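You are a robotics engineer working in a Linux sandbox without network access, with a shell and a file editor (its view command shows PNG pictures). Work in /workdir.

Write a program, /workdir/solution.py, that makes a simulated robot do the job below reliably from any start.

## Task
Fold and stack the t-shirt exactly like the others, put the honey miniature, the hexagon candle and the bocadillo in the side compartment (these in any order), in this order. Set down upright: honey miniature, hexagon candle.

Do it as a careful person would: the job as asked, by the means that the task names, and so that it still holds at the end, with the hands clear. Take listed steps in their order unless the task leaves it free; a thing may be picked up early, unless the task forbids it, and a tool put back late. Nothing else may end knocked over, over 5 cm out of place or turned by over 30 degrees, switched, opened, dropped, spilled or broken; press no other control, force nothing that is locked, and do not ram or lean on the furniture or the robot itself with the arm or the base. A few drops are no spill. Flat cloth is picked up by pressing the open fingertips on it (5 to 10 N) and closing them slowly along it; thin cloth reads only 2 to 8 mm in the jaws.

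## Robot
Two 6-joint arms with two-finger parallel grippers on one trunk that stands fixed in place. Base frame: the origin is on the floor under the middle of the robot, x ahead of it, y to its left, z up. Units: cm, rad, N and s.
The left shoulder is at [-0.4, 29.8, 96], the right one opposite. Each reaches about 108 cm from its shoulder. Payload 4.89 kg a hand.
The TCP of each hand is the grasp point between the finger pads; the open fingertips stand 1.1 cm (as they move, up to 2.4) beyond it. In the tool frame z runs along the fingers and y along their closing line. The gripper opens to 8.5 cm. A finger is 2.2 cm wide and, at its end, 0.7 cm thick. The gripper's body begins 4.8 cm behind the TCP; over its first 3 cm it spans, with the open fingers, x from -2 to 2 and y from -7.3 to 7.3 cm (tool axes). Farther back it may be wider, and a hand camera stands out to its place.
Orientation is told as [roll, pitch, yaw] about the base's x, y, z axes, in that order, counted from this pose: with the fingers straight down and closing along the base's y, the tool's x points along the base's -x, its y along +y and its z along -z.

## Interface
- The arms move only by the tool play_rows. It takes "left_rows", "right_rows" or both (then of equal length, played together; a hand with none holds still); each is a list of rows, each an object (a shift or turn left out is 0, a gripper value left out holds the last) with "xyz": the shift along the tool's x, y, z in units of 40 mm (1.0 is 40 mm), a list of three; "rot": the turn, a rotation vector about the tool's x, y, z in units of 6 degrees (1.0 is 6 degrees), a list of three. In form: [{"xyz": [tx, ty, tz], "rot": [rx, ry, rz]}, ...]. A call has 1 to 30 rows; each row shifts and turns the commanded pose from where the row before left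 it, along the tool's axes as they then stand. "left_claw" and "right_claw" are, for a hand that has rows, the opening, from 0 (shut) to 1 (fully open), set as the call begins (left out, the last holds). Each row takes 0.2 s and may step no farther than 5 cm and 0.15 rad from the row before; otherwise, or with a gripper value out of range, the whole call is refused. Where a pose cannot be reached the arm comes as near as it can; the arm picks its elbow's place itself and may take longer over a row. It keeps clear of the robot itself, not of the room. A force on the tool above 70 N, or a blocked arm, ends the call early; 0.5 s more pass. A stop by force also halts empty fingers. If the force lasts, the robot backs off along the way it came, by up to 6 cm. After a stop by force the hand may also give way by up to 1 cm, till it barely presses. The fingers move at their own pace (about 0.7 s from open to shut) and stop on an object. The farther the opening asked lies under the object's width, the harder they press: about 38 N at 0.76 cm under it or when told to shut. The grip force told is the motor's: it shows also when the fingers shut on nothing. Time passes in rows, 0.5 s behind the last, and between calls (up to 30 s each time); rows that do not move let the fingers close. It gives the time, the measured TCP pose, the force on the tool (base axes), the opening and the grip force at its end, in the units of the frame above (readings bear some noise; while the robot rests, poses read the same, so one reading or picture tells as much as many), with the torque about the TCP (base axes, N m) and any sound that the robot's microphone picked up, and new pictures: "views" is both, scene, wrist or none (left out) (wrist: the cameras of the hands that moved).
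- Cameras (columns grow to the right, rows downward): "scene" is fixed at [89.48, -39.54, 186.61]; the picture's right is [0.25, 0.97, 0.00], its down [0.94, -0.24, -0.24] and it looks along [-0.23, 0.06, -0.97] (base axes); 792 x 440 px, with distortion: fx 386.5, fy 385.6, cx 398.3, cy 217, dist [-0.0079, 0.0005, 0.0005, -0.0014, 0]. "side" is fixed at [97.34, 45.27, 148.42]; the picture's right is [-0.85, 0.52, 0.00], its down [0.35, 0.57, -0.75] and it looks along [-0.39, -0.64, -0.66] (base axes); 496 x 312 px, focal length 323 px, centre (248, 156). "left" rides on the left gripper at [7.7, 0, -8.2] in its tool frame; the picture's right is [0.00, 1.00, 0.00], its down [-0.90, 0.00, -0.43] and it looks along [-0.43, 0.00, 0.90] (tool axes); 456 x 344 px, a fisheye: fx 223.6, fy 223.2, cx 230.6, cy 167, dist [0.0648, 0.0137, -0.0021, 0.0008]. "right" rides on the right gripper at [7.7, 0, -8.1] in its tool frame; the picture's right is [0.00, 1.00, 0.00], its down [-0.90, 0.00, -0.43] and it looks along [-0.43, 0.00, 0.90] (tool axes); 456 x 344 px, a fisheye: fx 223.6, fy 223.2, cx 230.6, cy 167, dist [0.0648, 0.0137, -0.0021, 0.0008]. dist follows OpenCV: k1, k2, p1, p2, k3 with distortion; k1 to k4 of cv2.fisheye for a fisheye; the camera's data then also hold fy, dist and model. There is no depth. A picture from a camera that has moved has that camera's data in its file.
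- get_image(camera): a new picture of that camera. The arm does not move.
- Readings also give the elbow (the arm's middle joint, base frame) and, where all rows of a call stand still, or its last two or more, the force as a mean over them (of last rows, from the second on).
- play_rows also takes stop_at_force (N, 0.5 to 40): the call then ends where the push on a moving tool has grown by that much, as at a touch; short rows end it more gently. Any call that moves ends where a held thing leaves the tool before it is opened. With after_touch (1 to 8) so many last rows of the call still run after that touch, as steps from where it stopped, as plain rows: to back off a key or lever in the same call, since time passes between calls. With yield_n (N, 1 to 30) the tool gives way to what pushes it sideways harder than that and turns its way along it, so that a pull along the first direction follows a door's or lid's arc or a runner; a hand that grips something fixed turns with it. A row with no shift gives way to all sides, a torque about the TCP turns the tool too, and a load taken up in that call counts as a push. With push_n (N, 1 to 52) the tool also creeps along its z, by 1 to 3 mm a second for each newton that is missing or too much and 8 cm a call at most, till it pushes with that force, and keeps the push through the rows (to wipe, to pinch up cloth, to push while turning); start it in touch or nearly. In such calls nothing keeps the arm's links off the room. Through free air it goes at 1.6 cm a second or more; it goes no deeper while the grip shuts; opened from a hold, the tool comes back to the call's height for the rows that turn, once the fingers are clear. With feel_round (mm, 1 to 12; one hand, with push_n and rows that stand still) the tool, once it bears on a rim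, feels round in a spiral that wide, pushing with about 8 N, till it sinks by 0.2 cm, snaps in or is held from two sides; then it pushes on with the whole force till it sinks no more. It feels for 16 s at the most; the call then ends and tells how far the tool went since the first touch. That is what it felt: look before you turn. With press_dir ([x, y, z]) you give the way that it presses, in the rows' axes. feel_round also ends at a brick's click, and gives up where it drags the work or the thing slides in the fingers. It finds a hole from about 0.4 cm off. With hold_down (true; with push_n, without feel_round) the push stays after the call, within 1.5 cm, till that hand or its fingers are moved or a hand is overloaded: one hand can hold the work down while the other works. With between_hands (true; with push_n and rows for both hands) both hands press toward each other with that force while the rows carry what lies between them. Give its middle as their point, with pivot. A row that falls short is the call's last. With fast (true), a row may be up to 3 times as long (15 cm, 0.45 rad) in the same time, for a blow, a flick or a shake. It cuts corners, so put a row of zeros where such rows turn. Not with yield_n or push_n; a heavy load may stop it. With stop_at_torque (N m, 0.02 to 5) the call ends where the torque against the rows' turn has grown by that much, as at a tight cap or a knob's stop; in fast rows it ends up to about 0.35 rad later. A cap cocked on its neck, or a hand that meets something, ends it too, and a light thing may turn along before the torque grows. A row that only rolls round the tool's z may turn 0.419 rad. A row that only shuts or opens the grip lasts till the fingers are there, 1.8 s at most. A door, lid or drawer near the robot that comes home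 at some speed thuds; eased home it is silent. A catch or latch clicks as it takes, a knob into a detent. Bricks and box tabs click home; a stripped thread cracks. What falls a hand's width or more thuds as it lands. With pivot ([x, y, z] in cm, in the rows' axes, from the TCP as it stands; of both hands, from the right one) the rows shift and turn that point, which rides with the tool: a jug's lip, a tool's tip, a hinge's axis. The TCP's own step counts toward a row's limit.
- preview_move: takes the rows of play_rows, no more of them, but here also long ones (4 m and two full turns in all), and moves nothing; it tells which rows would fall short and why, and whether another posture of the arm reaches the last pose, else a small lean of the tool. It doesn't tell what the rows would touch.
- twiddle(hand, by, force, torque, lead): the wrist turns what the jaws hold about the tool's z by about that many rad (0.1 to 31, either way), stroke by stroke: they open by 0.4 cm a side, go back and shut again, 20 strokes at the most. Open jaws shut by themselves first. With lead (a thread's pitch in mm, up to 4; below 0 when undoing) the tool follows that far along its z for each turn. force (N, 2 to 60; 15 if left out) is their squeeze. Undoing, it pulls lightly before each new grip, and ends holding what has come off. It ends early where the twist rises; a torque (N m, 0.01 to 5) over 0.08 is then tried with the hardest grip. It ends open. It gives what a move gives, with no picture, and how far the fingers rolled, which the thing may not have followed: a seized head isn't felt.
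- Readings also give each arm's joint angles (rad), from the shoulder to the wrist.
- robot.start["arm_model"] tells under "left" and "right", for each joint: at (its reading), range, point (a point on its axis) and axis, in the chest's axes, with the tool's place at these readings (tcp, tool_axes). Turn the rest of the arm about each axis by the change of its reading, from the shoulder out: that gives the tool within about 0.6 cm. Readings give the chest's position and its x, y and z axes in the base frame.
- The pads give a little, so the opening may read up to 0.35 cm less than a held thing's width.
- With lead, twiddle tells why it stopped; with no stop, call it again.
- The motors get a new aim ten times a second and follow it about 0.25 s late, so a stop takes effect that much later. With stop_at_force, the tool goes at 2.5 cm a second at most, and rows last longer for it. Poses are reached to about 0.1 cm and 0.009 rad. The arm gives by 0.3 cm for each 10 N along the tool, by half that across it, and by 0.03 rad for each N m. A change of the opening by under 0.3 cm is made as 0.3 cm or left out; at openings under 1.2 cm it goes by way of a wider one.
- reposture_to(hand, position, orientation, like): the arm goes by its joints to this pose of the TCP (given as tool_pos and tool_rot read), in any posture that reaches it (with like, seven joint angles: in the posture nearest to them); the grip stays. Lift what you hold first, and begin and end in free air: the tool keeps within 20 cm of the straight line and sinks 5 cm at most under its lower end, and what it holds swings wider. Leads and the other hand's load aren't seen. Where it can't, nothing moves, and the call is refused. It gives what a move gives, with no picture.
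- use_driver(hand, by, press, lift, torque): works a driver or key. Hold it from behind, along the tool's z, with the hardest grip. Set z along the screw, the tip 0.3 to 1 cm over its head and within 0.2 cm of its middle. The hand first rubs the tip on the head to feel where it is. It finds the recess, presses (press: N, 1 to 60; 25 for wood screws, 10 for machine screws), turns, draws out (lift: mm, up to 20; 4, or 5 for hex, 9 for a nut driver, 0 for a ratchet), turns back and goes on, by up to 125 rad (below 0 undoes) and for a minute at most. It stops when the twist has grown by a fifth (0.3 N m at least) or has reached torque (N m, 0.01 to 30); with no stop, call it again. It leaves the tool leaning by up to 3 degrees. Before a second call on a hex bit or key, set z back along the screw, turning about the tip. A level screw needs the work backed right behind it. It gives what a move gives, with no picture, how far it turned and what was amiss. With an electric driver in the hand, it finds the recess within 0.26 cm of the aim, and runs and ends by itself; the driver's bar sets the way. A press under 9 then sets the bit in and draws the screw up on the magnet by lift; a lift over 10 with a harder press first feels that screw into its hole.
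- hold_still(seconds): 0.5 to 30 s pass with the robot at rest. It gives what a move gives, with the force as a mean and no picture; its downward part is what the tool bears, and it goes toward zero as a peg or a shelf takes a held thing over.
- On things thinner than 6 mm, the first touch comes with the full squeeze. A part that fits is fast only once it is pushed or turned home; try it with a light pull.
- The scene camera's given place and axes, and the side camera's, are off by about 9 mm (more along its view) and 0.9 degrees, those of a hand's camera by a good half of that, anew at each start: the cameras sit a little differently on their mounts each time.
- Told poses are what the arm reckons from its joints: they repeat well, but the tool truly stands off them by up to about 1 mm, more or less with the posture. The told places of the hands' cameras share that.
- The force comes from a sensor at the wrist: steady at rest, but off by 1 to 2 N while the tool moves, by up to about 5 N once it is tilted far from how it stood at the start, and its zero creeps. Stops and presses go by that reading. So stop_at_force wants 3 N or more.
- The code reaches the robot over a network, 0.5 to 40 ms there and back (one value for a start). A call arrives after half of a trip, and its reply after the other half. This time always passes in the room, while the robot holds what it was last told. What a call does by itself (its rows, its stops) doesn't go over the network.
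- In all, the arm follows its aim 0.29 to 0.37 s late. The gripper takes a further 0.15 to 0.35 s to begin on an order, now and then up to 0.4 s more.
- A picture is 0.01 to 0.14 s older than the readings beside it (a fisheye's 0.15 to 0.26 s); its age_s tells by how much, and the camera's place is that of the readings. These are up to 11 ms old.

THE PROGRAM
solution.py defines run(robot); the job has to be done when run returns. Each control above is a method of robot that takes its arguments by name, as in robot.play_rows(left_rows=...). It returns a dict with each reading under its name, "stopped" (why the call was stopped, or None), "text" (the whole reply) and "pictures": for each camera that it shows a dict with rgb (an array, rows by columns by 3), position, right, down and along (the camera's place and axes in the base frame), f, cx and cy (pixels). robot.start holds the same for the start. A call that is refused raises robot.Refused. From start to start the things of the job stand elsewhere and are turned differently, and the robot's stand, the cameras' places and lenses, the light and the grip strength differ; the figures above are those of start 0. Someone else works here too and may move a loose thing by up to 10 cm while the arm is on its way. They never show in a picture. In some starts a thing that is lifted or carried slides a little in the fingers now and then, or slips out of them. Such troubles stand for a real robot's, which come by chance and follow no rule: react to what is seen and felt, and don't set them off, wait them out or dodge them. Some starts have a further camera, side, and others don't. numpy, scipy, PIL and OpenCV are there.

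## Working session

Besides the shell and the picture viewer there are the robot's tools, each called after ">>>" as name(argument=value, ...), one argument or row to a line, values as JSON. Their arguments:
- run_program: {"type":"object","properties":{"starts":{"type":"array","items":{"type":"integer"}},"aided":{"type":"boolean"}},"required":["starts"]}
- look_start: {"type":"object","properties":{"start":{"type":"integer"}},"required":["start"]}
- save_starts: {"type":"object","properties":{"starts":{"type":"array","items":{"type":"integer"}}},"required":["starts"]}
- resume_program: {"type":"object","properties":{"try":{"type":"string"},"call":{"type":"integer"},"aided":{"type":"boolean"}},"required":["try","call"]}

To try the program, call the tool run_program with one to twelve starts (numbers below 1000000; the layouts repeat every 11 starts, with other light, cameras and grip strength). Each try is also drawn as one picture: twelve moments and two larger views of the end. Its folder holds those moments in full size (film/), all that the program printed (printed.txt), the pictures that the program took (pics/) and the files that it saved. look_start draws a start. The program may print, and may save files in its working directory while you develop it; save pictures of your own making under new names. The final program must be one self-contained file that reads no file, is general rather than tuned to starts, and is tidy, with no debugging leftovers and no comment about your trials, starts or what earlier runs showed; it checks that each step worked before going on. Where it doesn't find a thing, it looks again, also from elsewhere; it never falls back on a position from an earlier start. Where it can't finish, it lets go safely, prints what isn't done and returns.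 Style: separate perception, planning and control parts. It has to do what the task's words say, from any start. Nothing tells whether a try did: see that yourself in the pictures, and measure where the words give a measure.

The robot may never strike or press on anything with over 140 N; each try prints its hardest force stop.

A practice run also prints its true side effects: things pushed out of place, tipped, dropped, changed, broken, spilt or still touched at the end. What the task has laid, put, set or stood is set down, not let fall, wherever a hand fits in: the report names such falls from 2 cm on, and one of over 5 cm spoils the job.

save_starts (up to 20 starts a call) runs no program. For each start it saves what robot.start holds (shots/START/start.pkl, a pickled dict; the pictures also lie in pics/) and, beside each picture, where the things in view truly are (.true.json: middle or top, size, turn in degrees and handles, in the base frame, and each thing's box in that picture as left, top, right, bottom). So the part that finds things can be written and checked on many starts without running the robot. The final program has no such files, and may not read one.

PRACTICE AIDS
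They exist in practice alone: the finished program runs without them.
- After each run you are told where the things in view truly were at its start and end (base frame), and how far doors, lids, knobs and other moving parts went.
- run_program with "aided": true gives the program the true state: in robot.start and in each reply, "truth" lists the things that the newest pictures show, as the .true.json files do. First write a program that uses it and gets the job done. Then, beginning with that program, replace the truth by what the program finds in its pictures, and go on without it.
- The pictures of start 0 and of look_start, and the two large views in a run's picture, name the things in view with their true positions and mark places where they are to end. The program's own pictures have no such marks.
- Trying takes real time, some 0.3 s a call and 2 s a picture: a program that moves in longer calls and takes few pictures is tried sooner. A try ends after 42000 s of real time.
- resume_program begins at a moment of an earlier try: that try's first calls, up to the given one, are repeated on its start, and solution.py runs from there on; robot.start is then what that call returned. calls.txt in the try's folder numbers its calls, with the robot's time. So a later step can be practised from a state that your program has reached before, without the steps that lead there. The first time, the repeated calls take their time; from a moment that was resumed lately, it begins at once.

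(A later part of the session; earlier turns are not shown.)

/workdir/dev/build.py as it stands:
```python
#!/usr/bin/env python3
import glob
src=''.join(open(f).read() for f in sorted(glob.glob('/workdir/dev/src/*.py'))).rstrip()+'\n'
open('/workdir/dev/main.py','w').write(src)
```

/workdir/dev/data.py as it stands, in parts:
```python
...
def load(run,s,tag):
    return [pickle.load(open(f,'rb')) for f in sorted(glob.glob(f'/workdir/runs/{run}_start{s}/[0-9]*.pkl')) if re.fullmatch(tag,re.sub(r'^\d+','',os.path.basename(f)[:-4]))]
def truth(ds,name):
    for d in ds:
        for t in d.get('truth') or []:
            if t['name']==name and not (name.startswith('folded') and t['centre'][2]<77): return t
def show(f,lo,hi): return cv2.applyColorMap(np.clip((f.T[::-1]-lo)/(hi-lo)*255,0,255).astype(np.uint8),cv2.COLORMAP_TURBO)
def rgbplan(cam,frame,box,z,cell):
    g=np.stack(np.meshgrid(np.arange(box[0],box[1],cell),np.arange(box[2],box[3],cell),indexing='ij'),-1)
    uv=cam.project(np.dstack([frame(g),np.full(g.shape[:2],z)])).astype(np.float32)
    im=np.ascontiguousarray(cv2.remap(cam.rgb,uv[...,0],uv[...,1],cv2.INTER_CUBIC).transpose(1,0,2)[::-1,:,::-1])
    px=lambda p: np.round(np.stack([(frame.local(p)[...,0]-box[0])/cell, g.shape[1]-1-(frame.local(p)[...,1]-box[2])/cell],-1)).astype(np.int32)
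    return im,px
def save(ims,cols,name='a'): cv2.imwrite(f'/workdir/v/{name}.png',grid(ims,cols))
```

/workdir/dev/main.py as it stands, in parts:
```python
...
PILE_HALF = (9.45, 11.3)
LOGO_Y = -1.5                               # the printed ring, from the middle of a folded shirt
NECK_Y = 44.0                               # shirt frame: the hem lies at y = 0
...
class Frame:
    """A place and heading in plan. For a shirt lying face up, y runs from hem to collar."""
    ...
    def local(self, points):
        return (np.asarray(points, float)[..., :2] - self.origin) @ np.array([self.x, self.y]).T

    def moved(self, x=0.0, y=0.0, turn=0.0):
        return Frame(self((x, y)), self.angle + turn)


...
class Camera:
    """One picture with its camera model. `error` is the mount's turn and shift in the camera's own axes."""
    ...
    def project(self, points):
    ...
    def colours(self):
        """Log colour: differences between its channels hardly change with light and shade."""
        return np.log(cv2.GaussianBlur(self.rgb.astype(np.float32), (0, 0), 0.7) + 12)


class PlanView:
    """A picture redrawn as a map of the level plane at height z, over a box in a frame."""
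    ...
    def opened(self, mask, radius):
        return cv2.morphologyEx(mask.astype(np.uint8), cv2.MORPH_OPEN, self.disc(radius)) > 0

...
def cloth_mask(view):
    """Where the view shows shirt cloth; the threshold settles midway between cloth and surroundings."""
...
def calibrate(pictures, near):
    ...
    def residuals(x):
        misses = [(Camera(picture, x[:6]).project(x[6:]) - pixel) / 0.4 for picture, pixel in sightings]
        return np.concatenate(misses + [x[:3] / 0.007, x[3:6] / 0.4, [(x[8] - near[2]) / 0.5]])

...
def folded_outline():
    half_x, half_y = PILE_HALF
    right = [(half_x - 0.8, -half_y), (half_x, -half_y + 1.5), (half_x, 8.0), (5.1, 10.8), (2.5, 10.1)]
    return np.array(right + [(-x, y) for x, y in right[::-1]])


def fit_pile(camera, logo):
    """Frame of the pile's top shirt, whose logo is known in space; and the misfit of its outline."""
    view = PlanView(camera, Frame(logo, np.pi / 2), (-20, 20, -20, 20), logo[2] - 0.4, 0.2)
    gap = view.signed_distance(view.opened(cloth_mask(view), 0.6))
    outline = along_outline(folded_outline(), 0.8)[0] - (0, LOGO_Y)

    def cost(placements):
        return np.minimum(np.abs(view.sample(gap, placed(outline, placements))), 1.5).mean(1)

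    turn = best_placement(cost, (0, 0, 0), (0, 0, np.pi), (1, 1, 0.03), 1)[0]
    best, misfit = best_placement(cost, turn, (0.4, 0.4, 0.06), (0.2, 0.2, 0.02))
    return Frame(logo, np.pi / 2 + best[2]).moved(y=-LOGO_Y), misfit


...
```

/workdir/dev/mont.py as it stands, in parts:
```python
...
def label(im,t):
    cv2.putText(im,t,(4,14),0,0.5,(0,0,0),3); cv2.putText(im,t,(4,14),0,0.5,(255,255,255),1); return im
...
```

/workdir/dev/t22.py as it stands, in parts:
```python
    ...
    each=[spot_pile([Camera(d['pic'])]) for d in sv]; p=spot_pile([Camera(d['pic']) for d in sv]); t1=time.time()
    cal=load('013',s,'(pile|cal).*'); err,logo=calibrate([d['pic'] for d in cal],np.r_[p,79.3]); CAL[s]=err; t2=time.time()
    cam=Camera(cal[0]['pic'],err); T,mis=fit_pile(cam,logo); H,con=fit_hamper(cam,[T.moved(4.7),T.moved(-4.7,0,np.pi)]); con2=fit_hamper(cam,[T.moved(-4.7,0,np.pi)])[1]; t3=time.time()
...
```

```bash
cd /workdir/dev; sed -i 's/\[(x\[8\] - near\[2\]) \/ 0.5\]/[(x[8] - near[2]) \/ 0.15]/' src/40_layout.py; sed -i 's/np.r_\[p,79.3\]/np.r_[p,79.15]/' t22.py; python build.py; python t22.py | cut -c1-250 | sed 's/.*err/err/'; cat > t25.py <<'E'
from main import *; from data import *; import time
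CAL=pickle.load(open('cal13.pkl','rb')); ims=[]
for s in (44,49,54,145,50,47):
    al=load('013',s,'.*'); t=truth(al,'folded yellow t-shirt'); a=np.radians(t['yaw'])+np.pi/2; T=Frame(t['centre'],a)
    if T.local(np.array(truth(al,'side compartment')['top']))[0]<0: T=Frame(t['centre'],a+np.pi)
    cam=Camera(load('013',s,'pile.*')[0]['pic'],CAL[s]); im,px=rgbplan(cam,T,(-15,25,-16,16),78.6,.07)
    v=PlanView(cam,T,(-15,25,-16,16),78.6,.07); m=v.opened(cloth_mask(v),.6).T[::-1].astype(np.uint8); cv2.drawContours(im,cv2.findContours(m,0,1)[0],-1,(255,0,0),1)
    cv2.polylines(im,[px(T(folded_outline()))],True,(0,0,255),1); ims.append(label(im,str(s)))
save(ims,3)
E
python t25.py
```

```text
err [0.17 0.09 0.41] [0.07 0.43 0.62] z 79.17 pile [ 0.13 -0.66] -2.6 0.58 ham [-0.13 -0.06] [12.61 -0.01] -0.5 0.079 0.057 t 0.4 0.1 0.1
err [ 0.45 -0.46 -0.22] [ 0.59 -0.01 -0.82] z 79.07 pile [ 0.31 -0.56] 1.5 0.49 ham [-0.  0.] [12.77  0.03] 0.4 0.079 0.055 t 0.5 0.1 0.1
err [ 0.49  0.1  -0.47] [0.31 0.45 0.07] z 79.07 pile [ 0.29 -0.72] 2.8 0.54 ham [-0.1  -0.11] [12.73 -0.06] -0.2 0.079 0.053 t 0.5 0.1 0.1
err [ 0.33 -0.04  0.09] [ 0.59  0.41 -1.68] z 79.03 pile [ 0.31 -0.6 ] 1.5 0.46 ham [-0.01 -0.03] [12.72  0.05] 0.2 0.079 0.054 t 0.5 0.1 0.1
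err [ 0.06 -0.41  0.17] [ 0.27 -0.15 -0.55] z 79.10 pile [ 0.21 -0.64] 0.6 0.45 ham [-0.08  0.04] [12.68  0.15] -0.2 0.078 0.057 t 0.5 0.1 0.1
err [-0.11  0.06 -0.11] [-0.65 -0.49 -0.66] z 79.11 pile [ 0.33 -0.75] 3.2 0.49 ham [-0.08 -0.02] [12.73  0.03] -0.2 0.079 0.055 t 0.5 0.1 0.1
err [ 0.36 -0.56  0.13] [-0.22  0.49  0.05] z 79.13 pile [ 0.13 -0.52] -1.9 0.50 ham [-0.09  0.19] [12.7   0.24] -0.4 0.079 0.056 t 0.5 0.1 0.1
err [ 0.36 -0.24  0.16] [ 0.32  0.07 -0.3 ] z 79.11 pile [ 0.22 -0.44] 1.1 0.50 ham [-0.28  0.2 ] [12.62  0.38] -1.0 0.079 0.056 t 0.4 0.1 0.1
err [ 0.53 -0.5   0.33] [ 0.12 -0.11 -2.03] z 79.06 pile [ 0.22 -0.64] -0.8 0.51 ham [-0.16 -0.07] [12.69 -0.  ] -0.8 0.078 0.057 t 0.5 0.1 0.1
err [ 0.3   0.09 -0.29] [-0.24  0.52 -0.46] z 79.07 pile [ 0.14 -0.76] 2.2 0.51 ham [-0.27  0.  ] [12.52 -0.05] -0.1 0.079 0.054 t 0.4 0.1 0.1
err [ 0.56 -0.13  0.06] [-0.09  0.39 -1.14] z 79.04 pile [ 0.22 -0.92] -2.6 0.55 ham [-0.06 -0.12] [12.82 -0.01] -1.1 0.079 0.054 t 0.3 0.1 0.1
err [ 0.05 -0.32  0.25] [ 0.01 -0.31 -0.68] z 79.11 pile [ 0.27 -0.55] -2.5 0.53 ham [-0.03  0.11] [12.8   0.17] -0.3 0.079 0.053 t 0.4 0.1 0.1
```

View /workdir/v/a.png

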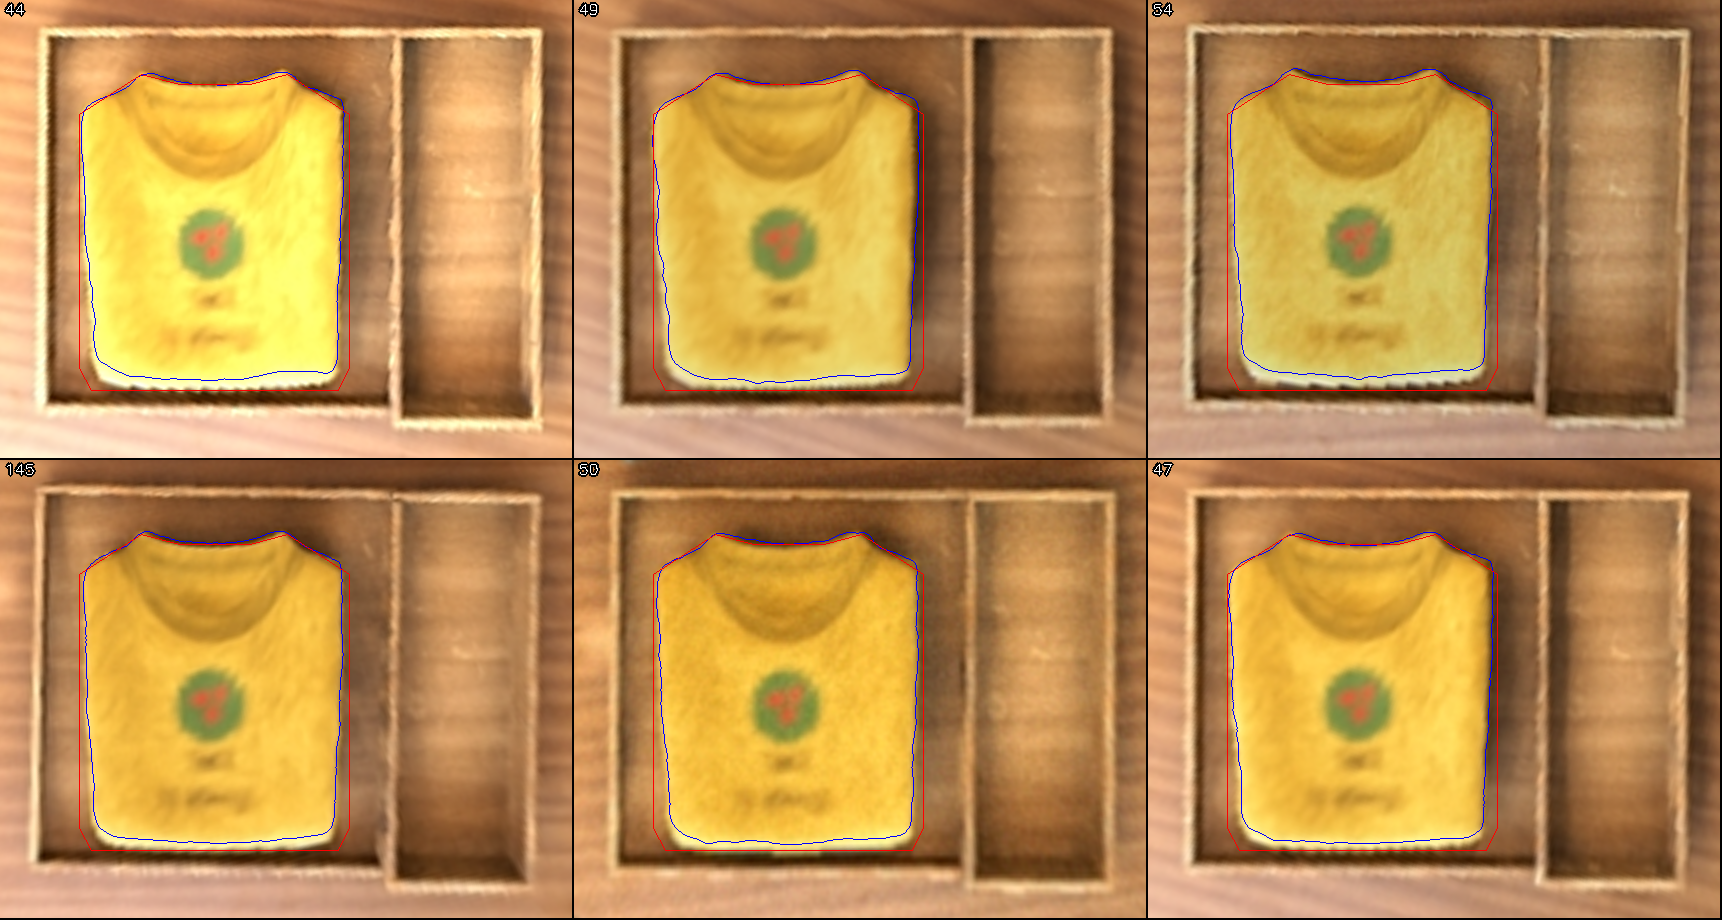

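```bash
cd /workdir/dev; python - <<'E'
s=open('src/40_layout.py').read()
s=s.replace('''    half_x, half_y = PILE_HALF
    right = [(half_x - 0.8, -half_y), (half_x, -half_y + 1.5), (half_x, 8.0), (5.1, 10.8), (2.5, 10.1)]
''','''    right = [(7.6, -10.7), (8.5, -9.6), (9.25, 8.6), (5.1, 11.0), (2.5, 10.2)]
''').replace("[0] - (0, LOGO_Y)","[0] - LOGO_AT").replace(".moved(y=-LOGO_Y)",".moved(*-LOGO_AT)")
open('src/40_layout.py','w').write(s)
s=open('src/10_head.py').read()
s=s.replace("LOGO_Y = -1.5                               # the printed ring, from the middle of a folded shirt","LOGO_AT = np.array([-0.2, -0.85])           # the chest print, from the middle of a folded shirt")
open('src/10_head.py','w').write(s)
E
python build.py; python t22.py | sed 's/.*pile/pile/; s/ham.*//' | tr '\n' ' '; cat > t26.py <<'E'
from main import *; from data import *; import time
CAL=pickle.load(open('cal13.pkl','rb')); ims=[]
for s in (44,45,134,47,52,53):
    al=load('013',s,'.*'); g=load('013',s,'gift.*')
    for n,d in zip(('honey miniature', 'hexagon candle', 'bocadillo'),g):
        t=truth(al,n); F=Frame(t['centre'],0); z=t['foot_top_z'][1]; cam=Camera(d['pic'],CAL[s]); box=(-5,5,-5,5)
        im,px=rgbplan(cam,F,box,z,.05); v=PlanView(cam,F,box,z,.05); ims+=[label(im,f'{s} {np.round(F.local(cam.position))}'),show(v.yellowness,-.9,.9),show(v.warmth,-.2,1.8)]
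save(ims,9)
E
python t26.py
```

```text
pile [-0.02 -0.02] 0.8 0.21  pile [0.1  0.09] 0.7 0.17  pile [ 0.06 -0.06] 0.7 0.18  pile [0.1  0.05] 1.0 0.18  pile [0.01 0.01] 0.4 0.21  pile [ 0.1  -0.09] 0.8 0.21  pile [-0.02  0.12] 1.0 0.17  pile [0.02 0.21] 0.8 0.16  pile [0.04 0.01] 0.7 0.18  pile [-0.07 -0.11] 1.4 0.19  pile [ 0.06 -0.28] 0.8 0.19  pile [0.12 0.08] 0.7 0.18  
```

View /workdir/v/a.png

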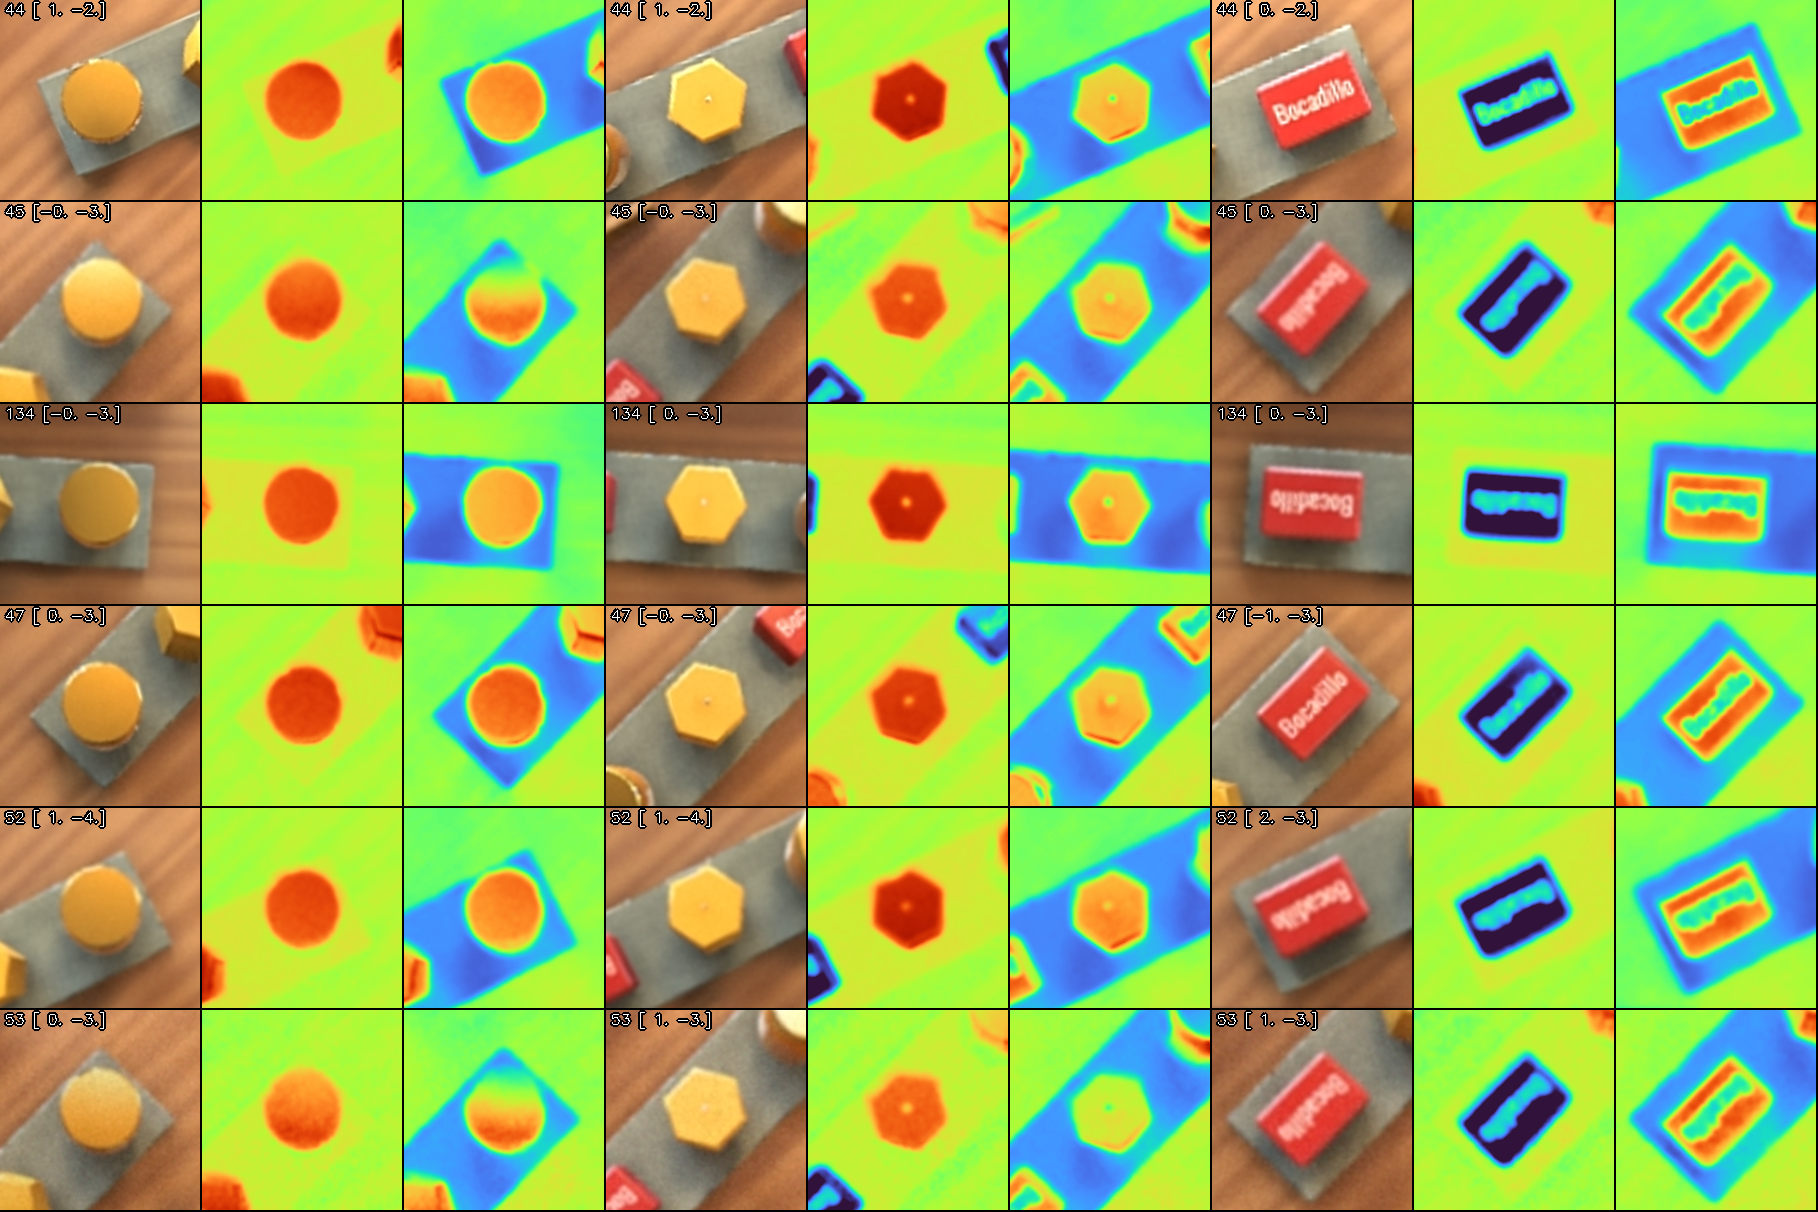

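```bash
cd /workdir/dev; cat > t27.py <<'E'
from main import *; from data import *; import time
ims=[]
for s in (22,25,27,30,32,38):
    for d in load('012',s,'hang.*')[:2]:
        cam=Camera(d['pic']); c=cam.colours(); y=2*c[...,1]-c[...,0]-c[...,2]
        k=np.array(truth([d],'yellow t-shirt')['own_corners']); im=np.ascontiguousarray(cam.rgb[...,::-1])
        for i in (1,2): cv2.circle(im,tuple(cam.project(k[i]).astype(int)),2,(255,0,0) if i==1 else (0,0,255),-1)
        ims+=[label(np.ascontiguousarray(im[::-1,::-1]),str(s)),show(y.T[::-1],-.5,.9)]
save(ims,6)
E
python t27.py; python - <<'E'
import cv2; i=cv2.imread('/workdir/v/a.png'); cv2.imwrite('/workdir/v/a.png',cv2.resize(i,None,fx=.66,fy=.66,interpolation=cv2.INTER_AREA))
E
COLS=4 BOX='(-34,34,-4,56)' python sheet.py 012 b 6.5 'laid' 22 25 26 27 28 29 30 31 32 33 38 23
```

```text
(no output)
```

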